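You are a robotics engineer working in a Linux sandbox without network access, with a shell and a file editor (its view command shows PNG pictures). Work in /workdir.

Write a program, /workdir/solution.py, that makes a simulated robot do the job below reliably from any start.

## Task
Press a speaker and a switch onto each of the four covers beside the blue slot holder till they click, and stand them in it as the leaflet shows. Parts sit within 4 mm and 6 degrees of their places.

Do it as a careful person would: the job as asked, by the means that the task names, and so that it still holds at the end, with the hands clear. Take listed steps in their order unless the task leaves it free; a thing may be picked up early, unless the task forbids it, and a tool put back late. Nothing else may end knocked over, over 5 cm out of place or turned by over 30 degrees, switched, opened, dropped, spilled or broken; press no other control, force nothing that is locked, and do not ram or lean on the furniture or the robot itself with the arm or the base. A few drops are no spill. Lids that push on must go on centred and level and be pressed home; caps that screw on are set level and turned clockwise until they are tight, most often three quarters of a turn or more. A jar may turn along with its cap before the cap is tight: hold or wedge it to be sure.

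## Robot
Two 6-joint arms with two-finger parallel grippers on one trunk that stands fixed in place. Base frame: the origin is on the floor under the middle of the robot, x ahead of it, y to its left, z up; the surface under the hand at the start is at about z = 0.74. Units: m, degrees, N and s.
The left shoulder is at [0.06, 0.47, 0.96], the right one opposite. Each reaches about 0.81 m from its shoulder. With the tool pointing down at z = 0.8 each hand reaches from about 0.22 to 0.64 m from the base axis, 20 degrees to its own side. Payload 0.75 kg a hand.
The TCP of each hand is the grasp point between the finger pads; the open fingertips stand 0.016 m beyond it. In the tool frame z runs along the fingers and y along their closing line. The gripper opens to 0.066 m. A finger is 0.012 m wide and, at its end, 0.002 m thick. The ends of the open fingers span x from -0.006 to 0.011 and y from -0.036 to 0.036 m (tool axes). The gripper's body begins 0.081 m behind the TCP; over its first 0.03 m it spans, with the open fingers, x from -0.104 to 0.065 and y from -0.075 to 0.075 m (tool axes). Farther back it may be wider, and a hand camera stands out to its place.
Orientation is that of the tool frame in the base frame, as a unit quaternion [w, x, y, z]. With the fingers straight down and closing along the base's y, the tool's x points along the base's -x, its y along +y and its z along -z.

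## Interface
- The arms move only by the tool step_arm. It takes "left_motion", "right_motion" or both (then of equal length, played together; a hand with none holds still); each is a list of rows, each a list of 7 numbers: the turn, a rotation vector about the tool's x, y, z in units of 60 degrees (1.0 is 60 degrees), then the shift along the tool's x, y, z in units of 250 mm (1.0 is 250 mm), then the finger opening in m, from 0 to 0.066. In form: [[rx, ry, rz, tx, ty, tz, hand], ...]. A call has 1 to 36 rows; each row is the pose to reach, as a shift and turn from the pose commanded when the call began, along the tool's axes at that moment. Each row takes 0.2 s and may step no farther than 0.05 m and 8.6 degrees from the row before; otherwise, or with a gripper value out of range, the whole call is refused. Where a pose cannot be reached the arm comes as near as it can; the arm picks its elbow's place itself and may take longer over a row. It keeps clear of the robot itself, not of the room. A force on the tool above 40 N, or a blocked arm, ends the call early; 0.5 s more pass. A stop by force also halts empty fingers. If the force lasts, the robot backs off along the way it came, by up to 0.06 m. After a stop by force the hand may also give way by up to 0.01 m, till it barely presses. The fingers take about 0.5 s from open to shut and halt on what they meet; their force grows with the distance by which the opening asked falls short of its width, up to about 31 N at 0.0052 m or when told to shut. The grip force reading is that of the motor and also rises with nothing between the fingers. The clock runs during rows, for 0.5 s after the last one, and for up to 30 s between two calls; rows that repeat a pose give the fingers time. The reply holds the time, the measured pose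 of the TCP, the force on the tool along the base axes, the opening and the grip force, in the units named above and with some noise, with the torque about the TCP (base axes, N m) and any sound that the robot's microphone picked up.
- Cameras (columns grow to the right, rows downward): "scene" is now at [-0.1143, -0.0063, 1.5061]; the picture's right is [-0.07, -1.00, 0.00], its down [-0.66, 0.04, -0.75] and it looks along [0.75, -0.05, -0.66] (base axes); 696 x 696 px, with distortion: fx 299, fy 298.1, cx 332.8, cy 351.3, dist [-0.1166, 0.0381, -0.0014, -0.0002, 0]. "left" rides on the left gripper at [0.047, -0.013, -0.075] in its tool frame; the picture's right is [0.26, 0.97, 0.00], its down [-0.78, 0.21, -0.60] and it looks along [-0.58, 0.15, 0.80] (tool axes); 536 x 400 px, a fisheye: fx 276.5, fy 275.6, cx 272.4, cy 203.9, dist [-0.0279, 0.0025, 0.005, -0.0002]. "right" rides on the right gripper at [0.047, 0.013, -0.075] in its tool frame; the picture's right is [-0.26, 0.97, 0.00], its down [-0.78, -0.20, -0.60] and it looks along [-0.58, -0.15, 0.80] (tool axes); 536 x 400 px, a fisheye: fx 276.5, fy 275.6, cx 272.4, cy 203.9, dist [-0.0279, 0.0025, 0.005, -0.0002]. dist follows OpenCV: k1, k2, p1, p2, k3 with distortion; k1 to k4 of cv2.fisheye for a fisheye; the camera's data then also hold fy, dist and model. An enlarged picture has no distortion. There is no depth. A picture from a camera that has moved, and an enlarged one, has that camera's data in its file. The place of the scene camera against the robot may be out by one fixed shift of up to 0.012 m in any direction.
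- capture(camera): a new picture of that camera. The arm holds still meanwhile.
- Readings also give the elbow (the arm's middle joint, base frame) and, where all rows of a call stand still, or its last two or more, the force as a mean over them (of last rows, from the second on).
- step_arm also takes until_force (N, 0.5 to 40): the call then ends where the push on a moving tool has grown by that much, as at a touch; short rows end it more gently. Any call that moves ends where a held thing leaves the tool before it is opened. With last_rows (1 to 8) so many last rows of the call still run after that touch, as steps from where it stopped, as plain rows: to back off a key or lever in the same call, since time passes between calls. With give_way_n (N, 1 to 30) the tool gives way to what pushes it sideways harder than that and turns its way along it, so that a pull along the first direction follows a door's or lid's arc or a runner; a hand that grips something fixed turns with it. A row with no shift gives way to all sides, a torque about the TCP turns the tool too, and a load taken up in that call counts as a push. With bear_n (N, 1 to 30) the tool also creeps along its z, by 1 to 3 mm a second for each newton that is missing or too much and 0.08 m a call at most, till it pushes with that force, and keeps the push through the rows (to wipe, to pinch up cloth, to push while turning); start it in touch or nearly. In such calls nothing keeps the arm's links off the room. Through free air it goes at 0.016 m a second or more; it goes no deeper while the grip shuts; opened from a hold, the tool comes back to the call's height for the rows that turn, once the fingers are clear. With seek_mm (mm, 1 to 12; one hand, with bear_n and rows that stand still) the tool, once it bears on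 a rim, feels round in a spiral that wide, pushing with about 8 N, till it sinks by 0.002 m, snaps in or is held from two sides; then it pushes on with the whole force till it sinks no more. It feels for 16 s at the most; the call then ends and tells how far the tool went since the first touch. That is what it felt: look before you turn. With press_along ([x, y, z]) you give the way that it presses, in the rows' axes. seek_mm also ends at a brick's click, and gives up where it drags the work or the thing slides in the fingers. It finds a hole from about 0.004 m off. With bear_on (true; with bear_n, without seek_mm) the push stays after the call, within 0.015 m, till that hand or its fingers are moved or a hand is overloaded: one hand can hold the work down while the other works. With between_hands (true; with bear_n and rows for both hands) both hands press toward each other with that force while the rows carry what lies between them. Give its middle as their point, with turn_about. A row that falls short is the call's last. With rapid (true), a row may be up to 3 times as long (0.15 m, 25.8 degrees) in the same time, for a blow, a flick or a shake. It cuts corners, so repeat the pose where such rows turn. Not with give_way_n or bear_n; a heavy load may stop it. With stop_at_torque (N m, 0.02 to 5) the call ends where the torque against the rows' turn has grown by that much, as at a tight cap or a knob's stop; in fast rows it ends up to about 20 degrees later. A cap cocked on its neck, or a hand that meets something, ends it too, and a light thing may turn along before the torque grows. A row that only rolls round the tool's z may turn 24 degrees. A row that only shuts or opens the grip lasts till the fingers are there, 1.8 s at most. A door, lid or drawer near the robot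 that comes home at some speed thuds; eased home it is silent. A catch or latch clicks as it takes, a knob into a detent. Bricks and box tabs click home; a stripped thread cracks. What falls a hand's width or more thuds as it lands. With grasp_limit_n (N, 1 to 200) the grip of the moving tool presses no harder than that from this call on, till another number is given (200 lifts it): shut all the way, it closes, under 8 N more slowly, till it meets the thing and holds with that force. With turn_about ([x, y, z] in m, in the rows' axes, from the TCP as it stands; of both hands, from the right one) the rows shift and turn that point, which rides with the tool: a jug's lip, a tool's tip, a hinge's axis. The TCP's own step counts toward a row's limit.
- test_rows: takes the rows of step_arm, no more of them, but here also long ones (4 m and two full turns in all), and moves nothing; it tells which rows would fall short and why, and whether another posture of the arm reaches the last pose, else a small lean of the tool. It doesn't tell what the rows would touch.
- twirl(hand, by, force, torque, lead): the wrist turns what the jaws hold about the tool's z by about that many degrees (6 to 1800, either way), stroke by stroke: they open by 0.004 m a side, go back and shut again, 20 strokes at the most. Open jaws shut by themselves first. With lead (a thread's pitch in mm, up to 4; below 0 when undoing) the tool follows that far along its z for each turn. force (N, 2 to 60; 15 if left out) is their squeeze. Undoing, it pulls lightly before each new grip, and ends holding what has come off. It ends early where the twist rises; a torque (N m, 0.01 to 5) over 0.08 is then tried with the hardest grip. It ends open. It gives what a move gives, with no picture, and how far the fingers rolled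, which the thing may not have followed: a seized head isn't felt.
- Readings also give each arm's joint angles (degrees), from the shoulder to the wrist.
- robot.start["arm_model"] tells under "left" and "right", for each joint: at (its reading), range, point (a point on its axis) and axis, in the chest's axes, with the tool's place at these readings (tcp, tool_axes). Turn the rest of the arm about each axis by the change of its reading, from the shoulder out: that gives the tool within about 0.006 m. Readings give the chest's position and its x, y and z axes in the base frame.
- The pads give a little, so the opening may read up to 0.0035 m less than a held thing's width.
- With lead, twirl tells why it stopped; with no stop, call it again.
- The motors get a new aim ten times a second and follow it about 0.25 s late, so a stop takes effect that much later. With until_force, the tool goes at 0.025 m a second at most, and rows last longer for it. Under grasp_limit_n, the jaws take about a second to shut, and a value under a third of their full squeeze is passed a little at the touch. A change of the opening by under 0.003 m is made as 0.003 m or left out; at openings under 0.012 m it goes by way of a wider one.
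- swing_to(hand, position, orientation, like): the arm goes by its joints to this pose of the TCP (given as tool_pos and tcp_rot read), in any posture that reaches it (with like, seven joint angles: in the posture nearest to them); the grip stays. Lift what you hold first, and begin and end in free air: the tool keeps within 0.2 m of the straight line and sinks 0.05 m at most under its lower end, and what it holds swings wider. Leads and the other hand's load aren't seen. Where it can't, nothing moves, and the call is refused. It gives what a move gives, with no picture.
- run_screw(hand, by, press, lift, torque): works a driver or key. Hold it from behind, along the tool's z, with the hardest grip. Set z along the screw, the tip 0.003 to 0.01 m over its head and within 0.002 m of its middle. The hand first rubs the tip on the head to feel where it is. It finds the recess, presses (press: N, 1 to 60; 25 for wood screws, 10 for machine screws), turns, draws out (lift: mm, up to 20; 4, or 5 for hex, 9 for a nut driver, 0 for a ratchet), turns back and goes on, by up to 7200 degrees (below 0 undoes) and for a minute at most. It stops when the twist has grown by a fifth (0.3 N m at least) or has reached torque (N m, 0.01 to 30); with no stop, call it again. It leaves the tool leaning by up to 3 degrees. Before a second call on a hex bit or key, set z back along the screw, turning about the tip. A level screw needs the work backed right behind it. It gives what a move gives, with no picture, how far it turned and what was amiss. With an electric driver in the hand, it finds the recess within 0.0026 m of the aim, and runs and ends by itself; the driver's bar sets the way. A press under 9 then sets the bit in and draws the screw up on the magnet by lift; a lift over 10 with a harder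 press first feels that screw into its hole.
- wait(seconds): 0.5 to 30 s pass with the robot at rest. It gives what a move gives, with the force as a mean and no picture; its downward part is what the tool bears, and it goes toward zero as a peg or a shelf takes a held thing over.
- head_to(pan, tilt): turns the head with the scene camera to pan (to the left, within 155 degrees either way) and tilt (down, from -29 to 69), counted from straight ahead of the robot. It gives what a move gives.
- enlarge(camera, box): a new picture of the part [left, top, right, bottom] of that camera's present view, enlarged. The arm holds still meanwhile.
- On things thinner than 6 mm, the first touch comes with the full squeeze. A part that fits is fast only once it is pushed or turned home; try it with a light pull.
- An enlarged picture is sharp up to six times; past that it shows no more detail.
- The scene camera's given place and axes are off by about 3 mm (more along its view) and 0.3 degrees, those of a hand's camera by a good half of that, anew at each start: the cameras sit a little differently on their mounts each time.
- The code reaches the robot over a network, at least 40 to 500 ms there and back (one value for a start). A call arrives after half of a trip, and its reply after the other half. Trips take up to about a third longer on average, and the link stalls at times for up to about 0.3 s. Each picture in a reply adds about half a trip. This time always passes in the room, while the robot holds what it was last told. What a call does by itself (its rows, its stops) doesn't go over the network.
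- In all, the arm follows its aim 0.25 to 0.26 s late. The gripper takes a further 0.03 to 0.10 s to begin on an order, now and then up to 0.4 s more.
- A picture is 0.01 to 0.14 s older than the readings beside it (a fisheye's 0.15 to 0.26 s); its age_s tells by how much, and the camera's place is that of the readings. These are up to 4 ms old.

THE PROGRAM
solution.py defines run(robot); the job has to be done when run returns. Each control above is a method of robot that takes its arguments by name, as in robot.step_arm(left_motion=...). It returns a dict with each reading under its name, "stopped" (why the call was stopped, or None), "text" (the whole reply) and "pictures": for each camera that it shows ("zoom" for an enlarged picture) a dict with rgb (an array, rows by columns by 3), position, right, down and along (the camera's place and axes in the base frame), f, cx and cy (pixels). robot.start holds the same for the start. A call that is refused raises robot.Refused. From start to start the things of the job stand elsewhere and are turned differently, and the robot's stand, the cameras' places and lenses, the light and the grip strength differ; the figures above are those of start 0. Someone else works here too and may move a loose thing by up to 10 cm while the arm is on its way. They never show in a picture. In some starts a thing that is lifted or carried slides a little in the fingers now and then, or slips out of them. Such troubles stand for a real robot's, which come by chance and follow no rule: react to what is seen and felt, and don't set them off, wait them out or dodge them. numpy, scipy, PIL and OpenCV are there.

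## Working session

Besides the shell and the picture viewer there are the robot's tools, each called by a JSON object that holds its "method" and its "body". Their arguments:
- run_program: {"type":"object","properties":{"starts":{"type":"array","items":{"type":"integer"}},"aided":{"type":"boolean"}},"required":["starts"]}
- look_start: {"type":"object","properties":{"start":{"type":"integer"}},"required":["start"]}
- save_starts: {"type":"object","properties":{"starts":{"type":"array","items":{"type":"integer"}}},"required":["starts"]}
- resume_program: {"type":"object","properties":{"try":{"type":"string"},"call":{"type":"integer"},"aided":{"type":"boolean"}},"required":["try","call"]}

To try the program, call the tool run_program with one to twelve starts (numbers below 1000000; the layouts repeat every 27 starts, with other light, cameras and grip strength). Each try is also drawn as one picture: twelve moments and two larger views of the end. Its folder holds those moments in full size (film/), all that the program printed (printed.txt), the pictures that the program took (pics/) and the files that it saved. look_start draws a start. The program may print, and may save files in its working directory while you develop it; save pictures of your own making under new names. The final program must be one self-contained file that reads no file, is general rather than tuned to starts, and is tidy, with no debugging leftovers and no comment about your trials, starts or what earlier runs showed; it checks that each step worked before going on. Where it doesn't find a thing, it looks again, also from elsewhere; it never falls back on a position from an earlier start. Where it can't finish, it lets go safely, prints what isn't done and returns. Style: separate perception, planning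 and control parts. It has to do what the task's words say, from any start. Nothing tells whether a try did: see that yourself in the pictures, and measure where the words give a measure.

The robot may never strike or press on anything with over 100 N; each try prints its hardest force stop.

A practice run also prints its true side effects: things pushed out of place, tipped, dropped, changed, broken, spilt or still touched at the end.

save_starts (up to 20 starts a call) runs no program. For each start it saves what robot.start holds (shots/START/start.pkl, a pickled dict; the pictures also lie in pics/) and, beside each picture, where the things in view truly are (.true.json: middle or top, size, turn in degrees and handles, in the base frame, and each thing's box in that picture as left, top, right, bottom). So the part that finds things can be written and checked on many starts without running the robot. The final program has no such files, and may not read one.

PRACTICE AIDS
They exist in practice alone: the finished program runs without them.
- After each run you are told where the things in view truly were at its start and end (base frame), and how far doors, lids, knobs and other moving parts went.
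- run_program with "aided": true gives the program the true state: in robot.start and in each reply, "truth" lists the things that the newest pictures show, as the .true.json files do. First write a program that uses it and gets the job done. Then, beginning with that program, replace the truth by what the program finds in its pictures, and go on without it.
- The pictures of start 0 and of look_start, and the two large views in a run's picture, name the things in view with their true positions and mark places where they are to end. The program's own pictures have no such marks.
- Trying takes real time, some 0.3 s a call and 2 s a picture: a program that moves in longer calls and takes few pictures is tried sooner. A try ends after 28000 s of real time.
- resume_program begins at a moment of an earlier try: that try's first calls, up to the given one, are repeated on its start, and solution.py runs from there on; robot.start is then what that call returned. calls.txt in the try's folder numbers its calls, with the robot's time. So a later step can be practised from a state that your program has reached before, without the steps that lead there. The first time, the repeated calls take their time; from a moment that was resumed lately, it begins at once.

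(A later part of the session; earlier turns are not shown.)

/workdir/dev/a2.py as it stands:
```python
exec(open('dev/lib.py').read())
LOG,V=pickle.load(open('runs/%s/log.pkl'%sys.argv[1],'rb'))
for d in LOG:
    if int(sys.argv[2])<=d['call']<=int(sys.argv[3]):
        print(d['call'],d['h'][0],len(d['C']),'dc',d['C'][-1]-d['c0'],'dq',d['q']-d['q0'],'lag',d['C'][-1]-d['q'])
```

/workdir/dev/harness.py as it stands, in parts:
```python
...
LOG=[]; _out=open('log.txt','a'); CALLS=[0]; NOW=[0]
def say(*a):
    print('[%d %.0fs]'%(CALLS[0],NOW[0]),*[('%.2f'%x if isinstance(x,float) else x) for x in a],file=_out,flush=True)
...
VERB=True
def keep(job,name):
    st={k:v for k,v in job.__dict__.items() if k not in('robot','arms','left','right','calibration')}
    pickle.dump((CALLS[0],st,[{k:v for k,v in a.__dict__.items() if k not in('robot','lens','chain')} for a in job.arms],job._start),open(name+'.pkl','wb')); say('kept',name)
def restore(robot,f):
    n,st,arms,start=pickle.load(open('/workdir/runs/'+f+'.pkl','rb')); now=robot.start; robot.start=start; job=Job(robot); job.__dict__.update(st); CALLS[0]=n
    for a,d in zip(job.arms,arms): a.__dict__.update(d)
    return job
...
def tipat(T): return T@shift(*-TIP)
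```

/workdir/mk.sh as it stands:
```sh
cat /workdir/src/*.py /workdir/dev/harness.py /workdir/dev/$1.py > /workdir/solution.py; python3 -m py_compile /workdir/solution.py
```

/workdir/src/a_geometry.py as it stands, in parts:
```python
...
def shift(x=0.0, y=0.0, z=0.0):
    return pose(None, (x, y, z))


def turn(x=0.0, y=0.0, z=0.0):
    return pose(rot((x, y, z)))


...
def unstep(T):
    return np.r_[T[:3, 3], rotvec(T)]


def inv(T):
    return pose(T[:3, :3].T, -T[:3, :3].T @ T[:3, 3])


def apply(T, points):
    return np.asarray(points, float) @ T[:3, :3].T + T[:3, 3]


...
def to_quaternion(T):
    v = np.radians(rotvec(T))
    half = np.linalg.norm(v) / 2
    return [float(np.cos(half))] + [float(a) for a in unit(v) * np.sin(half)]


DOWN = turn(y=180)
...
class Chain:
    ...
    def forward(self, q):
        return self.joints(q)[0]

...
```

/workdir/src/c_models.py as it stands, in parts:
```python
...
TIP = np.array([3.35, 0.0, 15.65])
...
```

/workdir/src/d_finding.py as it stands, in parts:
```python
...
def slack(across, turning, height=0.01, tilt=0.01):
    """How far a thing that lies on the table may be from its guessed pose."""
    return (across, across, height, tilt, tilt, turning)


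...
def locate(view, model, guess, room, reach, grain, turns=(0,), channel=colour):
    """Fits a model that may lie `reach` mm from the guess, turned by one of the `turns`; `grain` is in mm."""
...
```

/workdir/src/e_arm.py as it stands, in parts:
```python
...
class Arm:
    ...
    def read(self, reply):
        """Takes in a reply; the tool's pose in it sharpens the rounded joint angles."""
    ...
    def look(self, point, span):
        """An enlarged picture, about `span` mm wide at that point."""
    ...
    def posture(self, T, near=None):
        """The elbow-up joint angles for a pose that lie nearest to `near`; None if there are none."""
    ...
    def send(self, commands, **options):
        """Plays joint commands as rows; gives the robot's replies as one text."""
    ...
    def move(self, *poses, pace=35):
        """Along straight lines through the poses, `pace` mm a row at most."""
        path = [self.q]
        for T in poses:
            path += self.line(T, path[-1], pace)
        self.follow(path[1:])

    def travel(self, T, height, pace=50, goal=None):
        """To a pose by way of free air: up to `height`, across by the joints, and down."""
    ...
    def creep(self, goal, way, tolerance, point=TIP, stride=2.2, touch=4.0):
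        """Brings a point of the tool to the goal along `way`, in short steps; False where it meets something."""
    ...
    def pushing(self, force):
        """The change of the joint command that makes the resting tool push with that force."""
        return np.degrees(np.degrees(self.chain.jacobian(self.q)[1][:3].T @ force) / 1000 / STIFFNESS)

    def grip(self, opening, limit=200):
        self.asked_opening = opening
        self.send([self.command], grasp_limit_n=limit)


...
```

View /tmp/m.png

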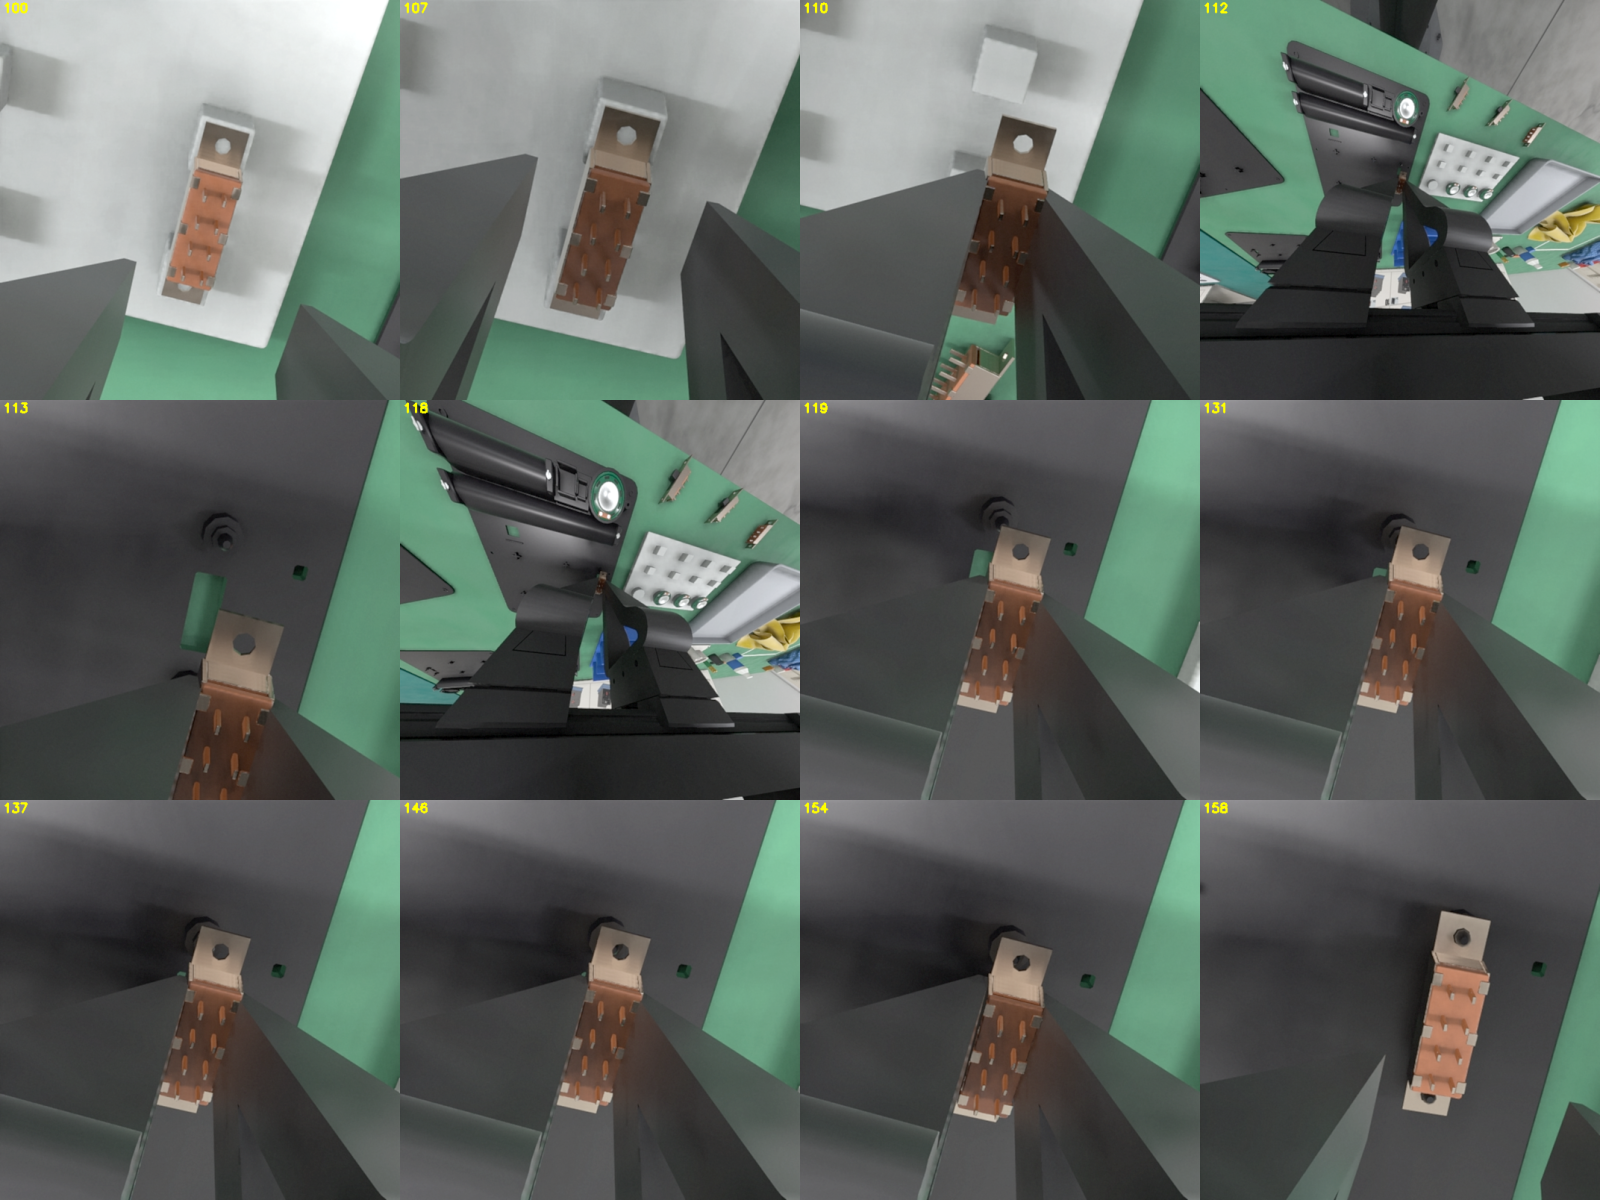

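```bash
cd /workdir && python3 dev/a2.py 016_start27 178 300 | cut -c1-200
```

```text
179 l 1 dc [0.   0.   0.   0.   0.   0.25] dq [-0.   -0.04 -0.03  0.   -0.01  0.18] lag [-0.07 -2.79 -0.88  0.06  0.16  0.1 ]
180 l 1 dc [0.   0.   0.   0.   0.   0.25] dq [ 0.   -0.03 -0.05  0.    0.02  0.  ] lag [-0.07 -2.76 -0.84  0.06  0.14  0.35]
181 l 1 dc [0.   0.   0.   0.   0.   0.25] dq [-0.   -0.03 -0.01 -0.01 -0.01  0.  ] lag [-0.07 -2.72 -0.83  0.06  0.15  0.6 ]
182 l 1 dc [0.   0.   0.   0.   0.   0.25] dq [-0.02 -0.03  0.    0.   -0.17  0.8 ] lag [-0.04 -2.7  -0.83  0.06  0.32  0.05]
183 l 1 dc [0.   0.   0.   0.   0.   0.25] dq [-0.   -0.04  0.01 -0.01 -0.03  0.  ] lag [-0.04 -2.66 -0.84  0.07  0.35  0.3 ]
184 l 1 dc [ 0.    0.    0.    0.    0.   -0.25] dq [-0.   -0.02  0.    0.    0.01  0.  ] lag [-0.04 -2.64 -0.84  0.07  0.34  0.05]
185 l 1 dc [ 0.    0.    0.    0.    0.   -0.25] dq [ 0.01 -0.04 -0.    0.    0.02  0.  ] lag [-0.06 -2.6  -0.84  0.06  0.32 -0.2 ]
186 l 1 dc [ 0.    0.    0.    0.    0.   -0.25] dq [-0.   -0.07 -0.23  0.11  0.47 -0.5 ] lag [-0.05 -2.53 -0.61 -0.05 -0.15  0.05]
187 l 1 dc [ 0.    0.    0.    0.    0.   -0.25] dq [-0.   -0.01 -0.07  0.02  0.03  0.02] lag [-0.05 -2.52 -0.55 -0.07 -0.18 -0.22]
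188 l 1 dc [ 0.    0.    0.    0.    0.   -0.25] dq [ 0.   -0.01 -0.02 -0.03 -0.02 -0.23] lag [-0.05 -2.51 -0.53 -0.04 -0.16 -0.25]
189 l 1 dc [0.   0.   0.   0.   0.   0.25] dq [ 0.01  0.01 -0.07 -0.07  0.03  0.01] lag [-0.06 -2.51 -0.46  0.04 -0.19 -0.01]
190 l 1 dc [0.   0.   0.   0.   0.   0.25] dq [ 0.   -0.04 -0.01 -0.02  0.01  0.  ] lag [-0.07 -2.47 -0.44  0.05 -0.2   0.24]
191 l 1 dc [0.   0.   0.   0.   0.   0.25] dq [-0.04 -0.02 -0.   -0.01 -0.23  0.4 ] lag [-0.03 -2.45 -0.44  0.07  0.03  0.09]
192 l 1 dc [0.   0.   0.   0.   0.   0.25] dq [ 0.03 -0.01 -0.    0.    0.    0.19] lag [-0.06 -2.44 -0.44  0.07  0.03  0.15]
193 l 1 dc [0.   0.   0.   0.   0.   0.25] dq [-0.   -0.02  0.    0.01  0.   -0.  ] lag [-0.05 -2.42 -0.44  0.06  0.03  0.4 ]
194 l 1 dc [0.  0.  0.  0.  0.2 0. ] dq [-0.   -0.03  0.03 -0.   -0.05 -0.  ] lag [-0.05 -2.39 -0.47  0.06  0.27  0.4 ]
195 l 1 dc [0.  0.  0.  0.  0.2 0. ] dq [ 0.02 -0.04  0.    0.02  0.22  0.41] lag [-0.07 -2.35 -0.47  0.04  0.26 -0.01]
196 l 1 dc [0.  0.  0.  0.  0.2 0. ] dq [ 0.   -0.03  0.02  0.    0.07  0.  ] lag [-0.07 -2.33 -0.49  0.04  0.38 -0.01]
197 l 1 dc [0.  0.  0.  0.  0.2 0. ] dq [-0.01 -0.01  0.01  0.01  0.02 -0.  ] lag [-0.06 -2.32 -0.5   0.03  0.56 -0.01]
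198 l 1 dc [0.  0.  0.  0.  0.2 0. ] dq [-0.06 -0.    0.21  0.26  0.32 -0.11] lag [-0.   -2.32 -0.71 -0.23  0.44  0.1 ]
199 l 1 dc [0.  0.  0.  0.  0.2 0. ] dq [ 0.02 -0.01 -0.02 -0.08  0.19  0.01] lag [-0.03 -2.31 -0.69 -0.16  0.45  0.09]
200 l 1 dc [ 0.   0.   0.   0.  -0.2  0. ] dq [-0.01 -0.05  0.04 -0.    0.1  -0.  ] lag [-0.02 -2.25 -0.73 -0.16  0.15  0.09]
201 l 1 dc [ 0.   0.   0.   0.  -0.2  0. ] dq [-0.01 -0.03 -0.02 -0.   -0.   -0.  ] lag [-0.01 -2.22 -0.71 -0.15 -0.05  0.09]
202 l 1 dc [ 0.   0.   0.   0.  -0.2  0. ] dq [ 0.    0.01 -0.06 -0.02  0.03  0.  ] lag [-0.02 -2.24 -0.65 -0.14 -0.28  0.09]
203 l 1 dc [ 0.   0.   0.   0.  -0.2  0. ] dq [-0.02 -0.02 -0.03  0.03 -0.02 -0.01] lag [ 0.   -2.22 -0.62 -0.17 -0.46  0.09]
204 l 1 dc [ 0.   0.   0.   0.  -0.2  0. ] dq [-0.   -0.05 -0.41 -0.02  0.01  0.  ] lag [ 0.   -2.17 -0.2  -0.15 -0.66  0.09]
205 l 1 dc [ 0.   0.   0.   0.  -0.2  0. ] dq [-0.    0.01 -0.1  -0.1  -0.41  0.  ] lag [ 0.01 -2.19 -0.1  -0.06 -0.46  0.09]
206 l 1 dc [0.  0.  0.  0.  0.2 0. ] dq [-0.01 -0.03  0.02  0.01 -0.11 -0.  ] lag [ 0.01 -2.16 -0.12 -0.07 -0.14  0.09]
207 l 1 dc [0.  0.  0.  0.  0.2 0. ] dq [ 0.   -0.01  0.   -0.02  0.    0.  ] lag [ 0.01 -2.15 -0.12 -0.05  0.06  0.09]
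208 l 1 dc [0.  0.  0.  0.  0.2 0. ] dq [ 0.01 -0.    0.71  0.02 -0.28 -0.  ] lag [ 0.   -2.14 -0.84 -0.07  0.54  0.09]
209 l 1 dc [0.  0.  0.  0.  0.2 0. ] dq [-0.   -0.02  0.    0.    0.01  0.  ] lag [ 0.   -2.12 -0.84 -0.07  0.73  0.09]
210 l 1 dc [0.  0.  0.  0.  0.2 0. ] dq [ 0.   -0.07 -0.36  0.01  1.18  0.  ] lag [ 0.   -2.06 -0.48 -0.08 -0.25  0.09]
211 l 1 dc [0.  0.  0.  0.  0.2 0. ] dq [ 0.    0.01 -0.07  0.    0.03  0.  ] lag [-0.   -2.07 -0.41 -0.08 -0.08  0.09]
212 l 1 dc [0.   0.   0.   0.25 0.   0.  ] dq [-0.01 -0.02  0.02 -0.   -0.02 -0.  ] lag [ 0.01 -2.04 -0.43  0.18 -0.06  0.09]
213 l 1 dc [0.   0.   0.   0.25 0.   0.  ] dq [-0.01 -0.04  0.03  0.57 -0.05 -0.12] lag [ 0.02 -2.   -0.46 -0.15 -0.01  0.2 ]
214 l 1 dc [0.   0.   0.   0.25 0.   0.  ] dq [0. 0. 0. 0. 0. 0.] lag [ 0.02 -2.   -0.46  0.1  -0.01  0.2 ]
215 l 1 dc [0.   0.   0.   0.25 0.   0.  ] dq [ 0.02  0.02 -0.04  0.23  0.25  0.01] lag [-0.   -2.02 -0.43  0.13 -0.26  0.19]
216 l 1 dc [ 0.    0.    0.   -0.25  0.    0.  ] dq [ 0.   -0.04 -0.02  0.    0.    0.  ] lag [-0.   -1.98 -0.4  -0.13 -0.26  0.19]
217 l 1 dc [ 0.    0.    0.   -0.25  0.    0.  ] dq [ 0.    0.01 -0.07 -0.32 -0.09 -0.  ] lag [-0.01 -1.99 -0.33 -0.06 -0.17  0.19]
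218 l 1 dc [ 0.    0.    0.   -0.25  0.    0.  ] dq [-0.01 -0.02  0.1   0.   -0.29 -0.  ] lag [ 0.   -1.97 -0.43 -0.31  0.12  0.19]
219 l 1 dc [ 0.    0.    0.   -0.25  0.    0.  ] dq [-0.   -0.03  0.08 -0.61 -0.04  0.11] lag [ 0.01 -1.94 -0.51  0.04  0.16  0.08]
220 l 1 dc [0.   0.   0.   0.25 0.   0.  ] dq [-0.   -0.04 -0.    0.19  0.12 -0.01] lag [ 0.01 -1.9  -0.51  0.1   0.04  0.09]
221 l 1 dc [0.   0.   0.   0.25 0.   0.  ] dq [-0.   -0.02 -0.    0.    0.12 -0.  ] lag [ 0.01 -1.88 -0.51  0.35 -0.08  0.09]
222 l 1 dc [0.   0.   0.   0.25 0.   0.  ] dq [ 0.02  0.05 -0.08  0.51 -0.13 -0.  ] lag [-0.01 -1.94 -0.42  0.09  0.06  0.09]
223 l 1 dc [0.   0.   0.   0.25 0.   0.  ] dq [-0.01 -0.03  0.07  0.28 -0.    0.  ] lag [ 0.   -1.91 -0.49  0.06  0.06  0.09]
224 l 1 dc [0.   0.   0.25 0.   0.   0.  ] dq [-0.    0.02 -0.05  0.02  0.13 -0.  ] lag [ 0.   -1.92 -0.19  0.04 -0.08  0.09]
225 l 1 dc [0.   0.   0.25 0.   0.   0.  ] dq [-0.   -0.02  0.09 -0.   -0.1  -0.  ] lag [ 0.01 -1.91 -0.03  0.04  0.02  0.09]
226 l 1 dc [0.   0.   0.25 0.   0.   0.  ] dq [ 0.02 -0.04  0.49  0.01  0.01  0.  ] lag [-0.01 -1.87 -0.28  0.04  0.01  0.09]
227 l 1 dc [0.   0.   0.25 0.   0.   0.  ] dq [ 0.01 -0.05  0.3  -0.   -0.02  0.  ] lag [-0.02 -1.82 -0.33  0.04  0.03  0.09]
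228 l 1 dc [0.   0.   0.25 0.   0.   0.  ] dq [-0.01  0.02  0.22  0.   -0.   -0.  ] lag [-0.01 -1.84 -0.3   0.04  0.04  0.09]
229 l 1 dc [0.   0.   0.25 0.   0.   0.  ] dq [-0.    0.    0.27  0.   -0.13 -0.  ] lag [-0.01 -1.84 -0.32  0.03  0.17  0.09]
230 l 1 dc [0.   0.   0.25 0.   0.   0.  ] dq [-0.02 -0.    0.41 -0.    0.03 -0.  ] lag [ 0.01 -1.84 -0.48  0.04  0.13  0.1 ]
231 l 1 dc [0.   0.   0.25 0.   0.   0.  ] dq [ 0.02 -0.03  0.21  0.03  0.12  0.  ] lag [-0.01 -1.8  -0.44  0.01  0.01  0.1 ]
232 l 1 dc [ 0.    0.   -0.25  0.    0.    0.  ] dq [ 0.   -0.   -0.01 -0.02 -0.02  0.  ] lag [-0.01 -1.8  -0.68  0.03  0.03  0.09]
233 l 1 dc [ 0.    0.   -0.25  0.    0.    0.  ] dq [ 0.02 -0.03 -0.01 -0.02  0.01  0.  ] lag [-0.03 -1.78 -0.92  0.05  0.02  0.09]
234 l 1 dc [ 0.    0.   -0.25  0.    0.    0.  ] dq [-0.03  0.01 -0.07  0.19  0.04 -0.02] lag [ 0.   -1.78 -1.1  -0.15 -0.01  0.11]
235 l 1 dc [ 0.    0.   -0.25  0.    0.    0.  ] dq [-0.   -0.04 -0.4   0.01  0.05  0.  ] lag [ 0.   -1.75 -0.95 -0.16 -0.07  0.11]
236 l 1 dc [ 0.    0.   -0.25  0.    0.    0.  ] dq [-0.02 -0.03 -0.43 -0.    0.08 -0.  ] lag [ 0.02 -1.71 -0.77 -0.16 -0.15  0.11]
237 l 1 dc [ 0.    0.   -0.25  0.    0.    0.  ] dq [ 0.    0.01 -0.79 -0.01  0.41  0.01] lag [ 0.01 -1.72 -0.23 -0.15 -0.57  0.1 ]
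238 l 1 dc [ 0.    0.   -0.25  0.    0.    0.  ] dq [ 0.01 -0.01  0.01 -0.   -0.18  0.  ] lag [ 0.01 -1.71 -0.5  -0.15 -0.39  0.1 ]
239 l 1 dc [ 0.    0.   -0.25  0.    0.    0.  ] dq [-0.01 -0.03 -0.33  0.    0.09 -0.  ] lag [ 0.02 -1.67 -0.41 -0.15 -0.48  0.1 ]
240 l 1 dc [0.   0.   0.25 0.   0.   0.  ] dq [-0.    0.02  0.1   0.01 -0.4  -0.  ] lag [ 0.02 -1.69 -0.27 -0.16 -0.07  0.1 ]
241 l 1 dc [0.   0.   0.25 0.   0.   0.  ] dq [-0.   -0.01  0.19 -0.01 -0.1  -0.  ] lag [ 0.02 -1.69 -0.21 -0.15  0.03  0.1 ]
242 l 1 dc [0.   0.   0.25 0.   0.   0.  ] dq [ 0.   -0.03  0.71 -0.   -0.23 -0.  ] lag [ 0.02 -1.65 -0.67 -0.14  0.26  0.11]
243 l 1 dc [0.   0.   0.25 0.   0.   0.  ] dq [ 0.01  0.05  0.39  0.   -0.08 -0.  ] lag [ 0.01 -1.7  -0.8  -0.14  0.34  0.11]
244 l 1 dc [0.   0.   0.25 0.   0.   0.  ] dq [-0.01 -0.07  0.12 -0.19  0.    0.01] lag [ 0.02 -1.64 -0.68  0.05  0.34  0.1 ]
245 l 1 dc [0.   0.   0.25 0.   0.   0.  ] dq [-0.    0.01 -0.08 -0.01  0.41  0.  ] lag [ 0.02 -1.64 -0.35  0.06 -0.07  0.1 ]
246 l 1 dc [0.   0.   0.25 0.   0.   0.  ] dq [-0.   -0.01  0.1   0.    0.01 -0.  ] lag [ 0.02 -1.64 -0.2   0.05 -0.08  0.1 ]
247 l 1 dc [0.   0.   0.25 0.   0.   0.  ] dq [-0.    0.02  0.38  0.01 -0.12 -0.  ] lag [ 0.02 -1.65 -0.33  0.04  0.04  0.1 ]
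248 l 1 dc [0.  0.4 0.  0.  0.  0. ] dq [ 0.01 -0.03  0.33  0.02 -0.17 -0.  ] lag [ 0.01 -1.23 -0.66  0.02  0.21  0.1 ]
249 l 1 dc [0.  0.4 0.  0.  0.  0. ] dq [ 0.   -0.02  0.14  0.08  0.25 -0.  ] lag [ 0.01 -0.81 -0.8  -0.06 -0.04  0.1 ]
250 l 1 dc [0.  0.4 0.  0.  0.  0. ] dq [-0.01  0.01 -0.16  0.01  0.03 -0.  ] lag [ 0.01 -0.42 -0.64 -0.07 -0.08  0.1 ]
251 l 1 dc [0.  0.4 0.  0.  0.  0. ] dq [ 0.01  0.15  0.02 -0.01 -0.06  0.  ] lag [-0.   -0.17 -0.65 -0.06 -0.02  0.1 ]
252 l 1 dc [0.  0.4 0.  0.  0.  0. ] dq [-0.01  0.05  0.07  0.   -0.35 -0.  ] lag [ 0.    0.18 -0.73 -0.07  0.34  0.1 ]
253 l 1 dc [0.  0.4 0.  0.  0.  0. ] dq [ 0.01  0.41  0.07  0.    0.17 -0.08] lag [-0.    0.17 -0.8  -0.07  0.17  0.18]
254 l 1 dc [0.  0.4 0.  0.  0.  0. ] dq [-0.01  0.73  0.03 -0.01  0.11 -0.  ] lag [ 0.   -0.16 -0.82 -0.06  0.06  0.19]
255 l 1 dc [0.  0.4 0.  0.  0.  0. ] dq [-0.02  0.02 -0.08  0.01 -0.15  0.02] lag [ 0.02  0.22 -0.74 -0.07  0.21  0.17]
256 l 1 dc [0.  0.4 0.  0.  0.  0. ] dq [ 0.02  0.34  0.09 -0.01 -0.03 -0.02] lag [-0.01  0.27 -0.83 -0.07  0.24  0.19]
257 l 1 dc [0.  0.4 0.  0.  0.  0. ] dq [-0.01  0.7  -0.02 -0.01  0.09 -0.  ] lag [ 0.   -0.03 -0.82 -0.06  0.15  0.19]
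258 l 1 dc [ 0.  -0.4  0.   0.   0.   0. ] dq [-0.01  0.01 -0.01  0.09  0.09 -0.01] lag [ 0.02 -0.44 -0.81 -0.15  0.06  0.2 ]
259 l 1 dc [ 0.  -0.4  0.   0.   0.   0. ] dq [ 0.01 -0.03  0.   -0.1   0.21  0.01] lag [ 0.01 -0.81 -0.81 -0.05 -0.15  0.19]
260 l 1 dc [ 0.  -0.4  0.   0.   0.   0. ] dq [-0.02  0.03 -0.23  0.01  0.06 -0.  ] lag [ 0.03 -1.24 -0.58 -0.06 -0.21  0.19]
261 l 1 dc [ 0.  -0.4  0.   0.   0.   0. ] dq [ 0.01  0.02 -0.06 -0.   -0.16  0.  ] lag [ 0.02 -1.66 -0.52 -0.06 -0.05  0.19]
262 l 1 dc [ 0.  -0.4  0.   0.   0.   0. ] dq [-0.   -0.02  0.    0.    0.01  0.  ] lag [ 0.02 -2.04 -0.52 -0.06 -0.06  0.19]
263 l 1 dc [ 0.  -0.4  0.   0.   0.   0. ] dq [ 0.   -0.04  0.07 -0.   -0.21 -0.  ] lag [ 0.01 -2.4  -0.59 -0.05  0.15  0.19]
264 l 1 dc [ 0.  -0.4  0.   0.   0.   0. ] dq [ 0.01 -0.02 -0.   -0.01  0.19  0.  ] lag [ 0.01 -2.78 -0.59 -0.04 -0.05  0.19]
265 l 1 dc [ 0.  -0.4  0.   0.   0.   0. ] dq [ 0.   -0.18  0.02  0.01  0.11 -0.  ] lag [ 0.01 -3.   -0.61 -0.06 -0.15  0.19]
266 l 1 dc [ 0.  -0.4  0.   0.   0.   0. ] dq [ 0.   -0.96  0.19  0.01 -0.37  0.  ] lag [ 0.   -2.44 -0.8  -0.07  0.22  0.19]
267 l 1 dc [ 0.  -0.4  0.   0.   0.   0. ] dq [-0.01 -0.03  0.01 -0.01  0.27 -0.  ] lag [ 0.02 -2.82 -0.81 -0.06 -0.05  0.19]
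268 l 1 dc [0.  0.4 0.  0.  0.  0. ] dq [-0.01 -0.13 -0.01  0.09  0.01 -0.01] lag [ 0.03 -2.29 -0.8  -0.14 -0.06  0.2 ]
269 l 1 dc [0.  0.4 0.  0.  0.  0. ] dq [ 0.   -0.    0.11 -0.01 -0.2  -0.  ] lag [ 0.03 -1.88 -0.91 -0.14  0.14  0.2 ]
270 l 1 dc [0.  0.4 0.  0.  0.  0. ] dq [-0.   -0.01 -0.02  0.01 -0.1  -0.  ] lag [ 0.03 -1.47 -0.89 -0.15  0.24  0.2 ]
271 l 1 dc [0.  0.4 0.  0.  0.  0. ] dq [-0.   -0.05  0.1  -0.02 -0.12  0.  ] lag [ 0.03 -1.03 -0.99 -0.13  0.36  0.2 ]
272 l 1 dc [0.  0.4 0.  0.  0.  0. ] dq [ 0.    0.03 -0.03 -0.08  0.05  0.  ] lag [ 0.03 -0.66 -0.97 -0.05  0.32  0.19]
273 l 1 dc [0.  0.4 0.  0.  0.  0. ] dq [-0.01  0.01 -0.    0.07 -0.01 -0.01] lag [ 0.04 -0.27 -0.96 -0.13  0.33  0.2 ]
274 l 1 dc [0.  0.4 0.  0.  0.  0. ] dq [-0.    0.01  0.04  0.02 -0.01 -0.  ] lag [ 0.05  0.12 -1.   -0.14  0.34  0.2 ]
275 l 1 dc [0.  0.4 0.  0.  0.  0. ] dq [-0.    0.58  0.04 -0.01  0.29 -0.  ] lag [ 0.05 -0.06 -1.04 -0.14  0.05  0.2 ]
276 l 1 dc [0.  0.4 0.  0.  0.  0. ] dq [-0.   -0.01  0.06 -0.   -0.27 -0.  ] lag [ 0.05  0.35 -1.1  -0.13  0.33  0.2 ]
277 l 1 dc [0.  0.4 0.  0.  0.  0. ] dq [-0.    0.69  0.03  0.    0.09  0.02] lag [ 0.05  0.06 -1.13 -0.14  0.24  0.18]
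278 l 1 dc [0.08 0.   0.   0.   0.   0.  ] dq [-0.    0.06 -0.07 -0.    0.04  0.  ] lag [ 0.13 -0.   -1.06 -0.14  0.2   0.18]
279 l 1 dc [0.08 0.   0.   0.   0.   0.  ] dq [ 0.    0.02 -0.05  0.    0.04  0.  ] lag [ 0.21 -0.02 -1.01 -0.14  0.15  0.18]
280 l 1 dc [0.08 0.   0.   0.   0.   0.  ] dq [ 0.    0.01 -0.   -0.   -0.01 -0.  ] lag [ 0.29 -0.03 -1.01 -0.14  0.16  0.18]
281 l 1 dc [0.08 0.   0.   0.   0.   0.  ] dq [ 0.1   0.01  0.01 -0.01 -0.    0.08] lag [ 0.27 -0.04 -1.01 -0.13  0.16  0.1 ]
282 l 1 dc [0.08 0.   0.   0.   0.   0.  ] dq [ 0.01  0.   -0.    0.   -0.    0.  ] lag [ 0.34 -0.04 -1.01 -0.13  0.16  0.1 ]
283 l 1 dc [0.08 0.   0.   0.   0.   0.  ] dq [ 0.15  0.03 -0.06  0.01  0.16  0.01] lag [ 0.27 -0.07 -0.95 -0.14  0.    0.1 ]
284 l 1 dc [-0.08  0.    0.    0.    0.    0.  ] dq [ 0.04  0.14 -0.19 -0.    0.21 -0.01] lag [ 0.15 -0.21 -0.76 -0.14 -0.2   0.11]
285 l 1 dc [-0.08  0.    0.    0.    0.    0.  ] dq [ 0.02  0.04  0.17 -0.08 -0.57 -0.07] lag [ 0.04 -0.24 -0.93 -0.06  0.36  0.18]
286 l 1 dc [-0.08  0.    0.    0.    0.    0.  ] dq [-0.   -0.    0.09 -0.01 -0.1   0.  ] lag [-0.03 -0.24 -1.01 -0.05  0.46  0.18]
287 l 1 dc [-0.08  0.    0.    0.    0.    0.  ] dq [ 0.    0.04 -0.01  0.    0.01  0.  ] lag [-0.12 -0.28 -1.   -0.05  0.45  0.18]
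288 l 1 dc [-0.08  0.    0.    0.    0.    0.  ] dq [-0.02  0.01 -0.    0.01  0.   -0.  ] lag [-0.18 -0.29 -1.   -0.06  0.44  0.19]
289 l 1 dc [-0.08  0.    0.    0.    0.    0.  ] dq [-0.17 -0.02  0.04 -0.01  0.45  0.09] lag [-0.09 -0.27 -1.04 -0.05 -0.01  0.09]
290 l 1 dc [0.08 0.   0.   0.   0.   0.  ] dq [ 0.   -0.   -0.02 -0.01 -0.01  0.08] lag [-0.01 -0.27 -1.03 -0.04  0.    0.01]
291 l 1 dc [0.08 0.   0.   0.   0.   0.  ] dq [-0.    0.02 -0.02 -0.09 -0.24  0.  ] lag [ 0.07 -0.29 -1.01  0.05  0.24  0.01]
292 l 1 dc [0.08 0.   0.   0.   0.   0.  ] dq [ 0.01  0.01  0.01  0.   -0.    0.  ] lag [ 0.15 -0.3  -1.02  0.05  0.24  0.01]
293 l 1 dc [0.08 0.   0.   0.   0.   0.  ] dq [ 0.07  0.02  0.01 -0.   -0.09  0.01] lag [ 0.16 -0.32 -1.03  0.05  0.33 -0.01]
294 l 1 dc [0.08 0.   0.   0.   0.   0.  ] dq [ 0.04 -0.01  0.05  0.01 -0.04 -0.3 ] lag [ 0.2  -0.31 -1.08  0.04  0.37  0.29]
295 l 1 dc [0.08 0.   0.   0.   0.   0.  ] dq [-0.03  0.01  0.01  0.09  0.01 -0.01] lag [ 0.31 -0.32 -1.09 -0.05  0.36  0.3 ]
```

```bash
cd /workdir && cat > dev/x10.py <<'EOF'
def jump(s,c):
    q0=s.q.copy(); c0=s.command.copy(); aimed=s.chain.forward(c); t0=NOW[0]
    s.read(s.robot.swing_to(hand=s.side, position=[float(a) for a in aimed[:3, 3] / 1000], orientation=to_quaternion(aimed), like=[float(a) for a in np.insert(c, 2, 0)]))
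    s.command=c.copy()
    LOG.append(dict(h=s.side,q0=q0,c0=c0,C=np.array([c]),q=s.q.copy(),F=s.force,o=s.opening,call=CALLS[0],tool=s.tool,dt=NOW[0]-t0))
def experiment(robot):
    global VERB
    job=restore(robot,'015_start27/pressed'); L,R=job.arms; VERB=False
    for j,d,n in ((4,.15,4),(3,.2,3),(5,.2,3),(0,.1,5),(2,.25,6),(1,.5,8)):
        for s in (-1,1):
            for k in range(n):
                c=L.command.copy(); c[j]+=s*d; jump(L,c)
    say(robot.last['text'],[d['dt'] for d in LOG[:9]])
EOF
sh mk.sh x10
```

```text
(no output)
```

{"method": "resume_program", "body": {"try": "runs/015_start27", "call": 158}}

```text
start 27: the program ran to its end; ended at 233 s after 58 calls; force stops 0; side effects: none; picture: runs/017_start27/film.png
truly, at the start (base frame, m): bare safe cover middle [0.399, -0.056, 0.749], turned -87.0 degrees; bare safe cover middle [0.402, -0.232, 0.749], turned -159.0 degrees; bare safe cover middle [0.603, -0.055, 0.749], turned -84.0 degrees; bare safe cover middle [0.626, -0.212, 0.749], turned -93.0 degrees; green safe speaker middle [0.4, 0.172, 0.756], turned -90.0 degrees; silver power switch middle [0.307, 0.181, 0.743], turned -80.0 degrees; green safe speaker middle [0.4, 0.136, 0.756], turned -90.0 degrees; silver power switch middle [0.302, 0.112, 0.743], turned 73.0 degrees; green safe speaker middle [0.4, 0.1, 0.756], turned -90.0 degrees; silver power switch middle [0.302, 0.053, 0.743], turned 77.0 degrees; green safe speaker middle [0.4, 0.064, 0.756], turned -90.0 degrees; silver power switch middle [0.358, 0.064, 0.757], turned -90.0 degrees; white parts board middle [0.378, 0.118, 0.747], turned -90.0 degrees; grey tray middle [0.415, 0.305, 0.751], turned -90.0 degrees
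truly, at the end (base frame, m): bare safe cover middle [0.381, -0.032, 0.749], turned 90.0 degrees; bare safe cover middle [0.402, -0.232, 0.749], turned -159.0 degrees; bare safe cover middle [0.603, -0.055, 0.749], turned -84.0 degrees; bare safe cover middle [0.626, -0.212, 0.749], turned -93.0 degrees; green safe speaker middle [0.4, 0.172, 0.756], turned -90.0 degrees; silver power switch middle [0.307, 0.181, 0.743], turned -80.0 degrees; green safe speaker middle [0.4, 0.136, 0.756], turned -90.0 degrees; silver power switch middle [0.302, 0.112, 0.743], turned 73.0 degrees; green safe speaker middle [0.4, 0.1, 0.756], turned -90.0 degrees; silver power switch middle [0.302, 0.053, 0.743], turned 77.0 degrees; green safe speaker middle [0.325, 0.004, 0.758], turned 90.0 degrees; silver power switch middle [0.389, 0.013, 0.749], turned 90.0 degrees; white parts board middle [0.378, 0.118, 0.747], turned -90.0 degrees; green circuit board middle [0.535, -0.467, 0.752], turned -90.0 degrees; grey tray middle [0.415, 0.305, 0.751], turned -90.0 degrees; red door shell middle [0.535, -0.634, 0.748], turned -90.0 degrees
```

```bash
cd /workdir && python3 dev/a2.py 017_start27 158 300 | cut -c1-200 | sed 's/dc \[.*\] dq/dq/'; tail -22 runs/017_start27/log.txt
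```

```text
159 l 1 dq [ 0.02 -0.12 -0.29  0.01  0.42  0.  ] lag [-0.11 -2.81 -0.45 -0.03  0.02 -0.11]
160 l 1 dq [-0.    0.   -0.09 -0.    0.02 -0.  ] lag [-0.1  -2.81 -0.36 -0.03 -0.15 -0.1 ]
161 l 1 dq [-0.02 -0.   -0.02 -0.02 -0.42 -0.  ] lag [-0.08 -2.81 -0.34 -0.    0.12 -0.1 ]
162 l 1 dq [ 0.01 -0.02  0.03  0.   -0.01  0.  ] lag [-0.08 -2.79 -0.37 -0.01 -0.02 -0.1 ]
163 l 1 dq [-0.01 -0.05  0.06 -0.   -0.02 -0.  ] lag [-0.07 -2.74 -0.43 -0.    0.15 -0.1 ]
164 l 1 dq [ 0.   -0.01 -0.   -0.    0.01 -0.  ] lag [-0.07 -2.73 -0.43 -0.    0.29 -0.1 ]
165 l 1 dq [-0.   -0.1  -0.07  0.02  0.64  0.02] lag [-0.07 -2.63 -0.36 -0.03 -0.19 -0.12]
166 l 1 dq [-0.01  0.   -0.08  0.01  0.01 -0.  ] lag [-0.06 -2.63 -0.27 -0.04 -0.06 -0.12]
167 l 1 dq [ 0.    0.01 -0.12 -0.02  0.07  0.  ] lag [-0.06 -2.64 -0.15 -0.22 -0.12 -0.12]
168 l 1 dq [-0.   -0.09  0.04 -0.29  0.04  0.  ] lag [-0.06 -2.55 -0.19 -0.13 -0.16 -0.12]
169 l 1 dq [ 0.01  0.01 -0.11 -0.1   0.08 -0.02] lag [-0.07 -2.57 -0.09 -0.23 -0.24 -0.11]
170 l 1 dq [ 0.   -0.01 -0.04  0.   -0.03  0.  ] lag [-0.07 -2.56 -0.05 -0.03 -0.21 -0.11]
171 l 1 dq [-0.02 -0.02  0.02  0.11 -0.06 -0.01] lag [-0.05 -2.53 -0.07  0.06 -0.15 -0.1 ]
172 l 1 dq [ 0.   -0.01 -0.02 -0.   -0.12  0.  ] lag [-0.05 -2.53 -0.06  0.27 -0.03 -0.1 ]
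173 l 1 dq [ 0.02 -0.01  0.01 -0.02  0.01  0.  ] lag [-0.07 -2.51 -0.06  0.29 -0.04 -0.3 ]
174 l 1 dq [ 0.01  0.01  1.    0.03 -0.61 -0.31] lag [-0.07 -2.53 -1.07  0.26  0.56 -0.2 ]
175 l 1 dq [-0.01 -0.07 -0.32  0.12  0.37 -0.01] lag [-0.07 -2.46 -0.75  0.14  0.2  -0.39]
176 l 1 dq [ 0.    0.   -0.08  0.    0.03  0.  ] lag [-0.07 -2.46 -0.67  0.14  0.17 -0.19]
177 l 1 dq [-0.01 -0.02 -0.02 -0.01 -0.03 -0.  ] lag [-0.05 -2.44 -0.64  0.15  0.2   0.01]
178 l 1 dq [-0.   -0.   -0.07 -0.    0.04 -0.  ] lag [-0.05 -2.44 -0.57  0.15  0.16  0.21]
179 l 1 dq [-0.   -0.03 -0.01  0.11  0.01  0.1 ] lag [-0.15 -2.41 -0.56  0.04  0.15  0.11]
180 l 1 dq [-0.1  -0.06  0.01 -0.02 -0.01  0.  ] lag [-0.14 -2.35 -0.57  0.06  0.17  0.11]
181 l 1 dq [-0.04  0.01 -0.08  0.01  0.02  0.02] lag [-0.21 -2.36 -0.49  0.05  0.15  0.09]
182 l 1 dq [-0.19 -0.01  0.    0.    0.01  0.01] lag [-0.12 -2.35 -0.49  0.04  0.14  0.09]
183 l 1 dq [-0.02 -0.05  0.05 -0.01 -0.03 -0.  ] lag [-0.2  -2.3  -0.54  0.05  0.17  0.09]
184 l 1 dq [-0.04 -0.01 -0.01  0.01 -0.   -0.01] lag [-0.06 -2.29 -0.53  0.04  0.17  0.1 ]
185 l 1 dq [-0.01 -0.01 -0.04 -0.    0.07 -0.  ] lag [ 0.05 -2.28 -0.49  0.04  0.1   0.1 ]
186 l 1 dq [ 0.   -0.02  0.02  0.   -0.02  0.  ] lag [ 0.14 -2.26 -0.51  0.04  0.12  0.1 ]
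187 l 1 dq [ 0.03 -0.03  0.17  0.06 -0.12  0.01] lag [ 0.21 -2.23 -0.68 -0.02  0.24  0.09]
188 l 1 dq [ 0.15  0.01 -0.1   0.01  0.01  0.09] lag [ 0.17 -2.24 -0.58 -0.03  0.23  0.01]
189 l 1 dq [ 0.   -0.08 -0.41 -0.    0.37  0.  ] lag [ 0.16 -2.16 -0.42 -0.03 -0.13  0.01]
190 l 1 dq [-0.02  0.02 -0.4   0.09  0.09 -0.01] lag [ 0.19 -2.18 -0.27 -0.12 -0.22  0.01]
191 l 1 dq [ 0.03 -0.05 -0.43  0.02  0.2   0.  ] lag [ 0.16 -2.13 -0.1  -0.14 -0.42  0.01]
192 l 1 dq [ 0.03  0.01 -1.09 -0.02  0.4   0.01] lag [ 0.13 -2.14  0.75 -0.12 -0.82  0.  ]
193 l 1 dq [ 0.04 -0.01  0.61  0.01 -0.78  0.01] lag [ 0.09 -2.13 -0.11 -0.13 -0.03 -0.01]
194 l 1 dq [ 0.   -0.06  0.06  0.    0.04  0.  ] lag [ 0.08 -2.07 -0.41 -0.13 -0.07 -0.01]
195 l 1 dq [-0.01  0.06  0.32 -0.02 -0.27 -0.  ] lag [ 0.1  -2.13 -0.49 -0.11  0.2  -0.  ]
196 l 1 dq [ 0.03  0.01  0.98 -0.06 -0.62 -0.01] lag [ 0.07 -2.14 -1.22 -0.05  0.81  0.01]
197 l 1 dq [-0.03 -0.04 -0.64  0.06  0.59 -0.01] lag [ 0.1  -2.1  -0.33 -0.11  0.22  0.02]
198 l 1 dq [ 0.01 -0.04 -0.19  0.01  0.57  0.  ] lag [ 0.08 -2.07  0.1  -0.13 -0.35  0.02]
199 l 1 dq [ 0.   -0.01  0.1   0.   -0.18  0.  ] lag [ 0.08 -2.06  0.25 -0.13 -0.17  0.02]
200 l 1 dq [-0.   -0.01  0.67  0.01 -0.33 -0.  ] lag [ 0.09 -2.05 -0.17 -0.14  0.16  0.02]
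201 l 1 dq [ 0.01 -0.01 -0.01 -0.01  0.1   0.  ] lag [ 0.08 -2.54 -0.17 -0.13  0.06  0.01]
202 l 1 dq [ 0.02  0.01 -0.1  -0.07  0.09  0.  ] lag [ 0.06 -3.05 -0.07 -0.05 -0.04  0.01]
203 l 1 dq [ 0.   -0.39 -0.02  0.    0.06  0.  ] lag [ 0.06 -3.16 -0.05 -0.06 -0.09  0.01]
204 l 1 dq [ 0.   -0.31  0.05 -0.02  0.08  0.  ] lag [ 0.06 -3.35 -0.09 -0.04 -0.17  0.01]
205 l 1 dq [ 0.   -0.42 -0.11 -0.13  0.2   0.03] lag [ 0.05 -3.44  0.02  0.09 -0.37 -0.02]
206 l 1 dq [ 0.03 -0.98  0.37  0.   -0.55 -0.02] lag [ 0.02 -2.96 -0.35  0.09  0.19  0.  ]
207 l 1 dq [-0.01 -0.09 -0.12 -0.02  0.27 -0.  ] lag [ 0.03 -3.37 -0.23  0.1  -0.08  0.  ]
208 l 1 dq [-0.01 -1.02  0.32  0.01 -0.36 -0.  ] lag [ 0.04 -2.85 -0.55  0.09  0.28  0.01]
209 l 1 dq [ 0.02 -0.06  0.1   0.02 -0.07  0.  ] lag [ 0.02 -2.29 -0.65  0.07  0.35  0.  ]
210 l 1 dq [ 0.01  0.01  0.21  0.01 -0.09  0.  ] lag [ 0.01 -1.8  -0.87  0.06  0.44 -0.  ]
211 l 1 dq [ 0.   -0.    0.01  0.02  0.11 -0.  ] lag [ 0.01 -1.3  -0.87  0.04  0.33  0.  ]
212 l 1 dq [ 0.02 -0.06  0.07 -0.12  0.04  0.01] lag [-0.01 -0.74 -0.94  0.16  0.29 -0.01]
213 l 1 dq [ 0.    0.06 -0.43  0.07  0.19 -0.  ] lag [-0.01 -0.3  -0.51  0.09  0.1  -0.  ]
214 l 1 dq [-0.01  0.54  0.18  0.11 -0.03 -0.  ] lag [ 0.01 -0.34 -0.69 -0.03  0.12 -0.  ]
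215 l 1 dq [ 0.    0.34 -0.03  0.   -0.27  0.  ] lag [ 0.   -0.18 -0.66 -0.03  0.39 -0.  ]
216 l 1 dq [ 0.    0.9  -0.28  0.02  0.42 -0.  ] lag [ 0.   -0.58 -0.38 -0.04 -0.03 -0.  ]
[216 233s] time: 232.7
left_tool_pos: [0.3958, 0.0014, 0.821]
left_tcp_rot: [-0.014, 0.014, 0.999, 0.028]
left_ft_force: [-7.6, 10.3, 0.4]
left_moment: [-0.09, -0.06, -0.04]
left_opening: 0.02
left_grip_force: 0.0
left_joint angles: [54.6, 60.7, 0.0, 35.8, -0.6, 87.0, 53.0]
left_elbow: [0.228, 0.233, 1.0552]
right_tool_pos: [0.3325, -0.4515, 0.9538]
right_tcp_rot: [0.023, -0.018, 0.999, -0.024]
right_ft_force: [-0.3, -0.3, -0.2]
right_moment: [-0.01, 0.0, -0.01]
right_opening: 0.0545
right_grip_force: 0.1
right_joint angles: [6.0, -13.8, 0.0, 125.8, -3.2, 65.7, 5.2]
right_elbow: [0.0469, -0.4709, 1.266]
chest position: [0.0001, 0.0001, 0.96]
chest axes: [[1.0, 0.0, 0.0], [0.0, 1.0, 0.0], [0.0, 0.0, 1.0]]
head pan, tilt: [-0.1, 51.9] [187.7, 0.700000000000017, 0.799999999999983, 0.8000000000000114, 0.8000000000000114, 0.799999999999983, 0.8000000000000114, 0.799999999999983, 0.8000000000000114]
```

```bash
cd /workdir && cat > dev/x11.py <<'EOF'
def experiment(robot):
    global VERB
    job=restore(robot,'015_start27/pressed'); L,R=job.arms; W=job.W; seat=shift(45.1,-7.9,4.5)
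    L.asked_opening=30; L.move(shift(z=20)@L.tool)
    opts=[tipat(W@seat@shift(z=12.5)@turn(z=a)@DOWN) for a in (0,180)]
    say([L.posture(T) for T in opts])
    a=0 if abs(L.posture(opts[0])[5])<abs(L.posture(opts[1])[5]) else 180
    P=tipat(W@seat@shift(z=12.5)@turn(z=a)@DOWN)
    L.travel(shift(z=25)@P,790); v=L.look(apply(W@seat,(0,0,0)),50); f=locate(v,switch,W@seat@shift(z=1.5),slack(3,5,.7,1),8,.4,(-4,0,4)); say('switch',f.share,unstep(inv(W@seat)@f.T))
    S=f.T; P=tipat(S@shift(z=12)@turn(z=a)@DOWN); L.grip(6); L.move(shift(z=4)@P,pace=20)
    L.creep(apply(S,(0,0,5)),np.array([0,0,-1.]),.3,stride=2); L.look(apply(L.tool,TIP),50); c0=L.command.copy(); say('lag',c0-L.q)
    for F in (3,6,9,12,16,20,25,30,35):
        L.send([c0+L.pushing(np.array([0,0,-F]))]*2); say(F,L.force,apply(inv(S)@L.tool,TIP))
    L.look(apply(L.tool,TIP),50)
    L.send([c0]); L.move(shift(z=30)@L.tool); L.grip(30); v=L.look(apply(W@seat,(0,0,0)),50); f=locate(v,switch,S,slack(3,5,.7,1),8,.4,(-4,0,4)); say('switch',f.share,unstep(inv(S)@f.T)); keep(job,'pressed')
EOF
sh mk.sh x11
```

```text
(no output)
```

{"method": "resume_program", "body": {"try": "runs/015_start27", "call": 158}}

```text
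start 27: the program ran to its end; ended at 212 s after 25 calls; force stops 0; side effects: none; picture: runs/018_start27/film.png
truly, at the start (base frame, m): bare safe cover middle [0.399, -0.056, 0.749], turned -87.0 degrees; bare safe cover middle [0.402, -0.232, 0.749], turned -159.0 degrees; bare safe cover middle [0.603, -0.055, 0.749], turned -84.0 degrees; bare safe cover middle [0.626, -0.212, 0.749], turned -93.0 degrees; green safe speaker middle [0.4, 0.172, 0.756], turned -90.0 degrees; silver power switch middle [0.307, 0.181, 0.743], turned -80.0 degrees; green safe speaker middle [0.4, 0.136, 0.756], turned -90.0 degrees; silver power switch middle [0.302, 0.112, 0.743], turned 73.0 degrees; green safe speaker middle [0.4, 0.1, 0.756], turned -90.0 degrees; silver power switch middle [0.302, 0.053, 0.743], turned 77.0 degrees; green safe speaker middle [0.4, 0.064, 0.756], turned -90.0 degrees; silver power switch middle [0.358, 0.064, 0.757], turned -90.0 degrees; white parts board middle [0.378, 0.118, 0.747], turned -90.0 degrees; grey tray middle [0.415, 0.305, 0.751], turned -90.0 degrees
truly, at the end (base frame, m): bare safe cover middle [0.381, -0.031, 0.749], turned 90.0 degrees; bare safe cover middle [0.402, -0.232, 0.749], turned -159.0 degrees; bare safe cover middle [0.603, -0.055, 0.749], turned -84.0 degrees; bare safe cover middle [0.626, -0.212, 0.749], turned -93.0 degrees; green safe speaker middle [0.4, 0.172, 0.756], turned -90.0 degrees; silver power switch middle [0.307, 0.181, 0.743], turned -80.0 degrees; green safe speaker middle [0.4, 0.136, 0.756], turned -90.0 degrees; silver power switch middle [0.302, 0.112, 0.743], turned 73.0 degrees; green safe speaker middle [0.4, 0.1, 0.756], turned -90.0 degrees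; silver power switch middle [0.302, 0.053, 0.743], turned 77.0 degrees; green safe speaker middle [0.325, 0.004, 0.758], turned 90.0 degrees; silver power switch middle [0.388, 0.014, 0.749], turned 90.0 degrees; white parts board middle [0.378, 0.118, 0.747], turned -90.0 degrees; green circuit board middle [0.535, -0.467, 0.752], turned -90.0 degrees; grey tray middle [0.415, 0.305, 0.751], turned -90.0 degrees; red door shell middle [0.535, -0.634, 0.748], turned -90.0 degrees
```

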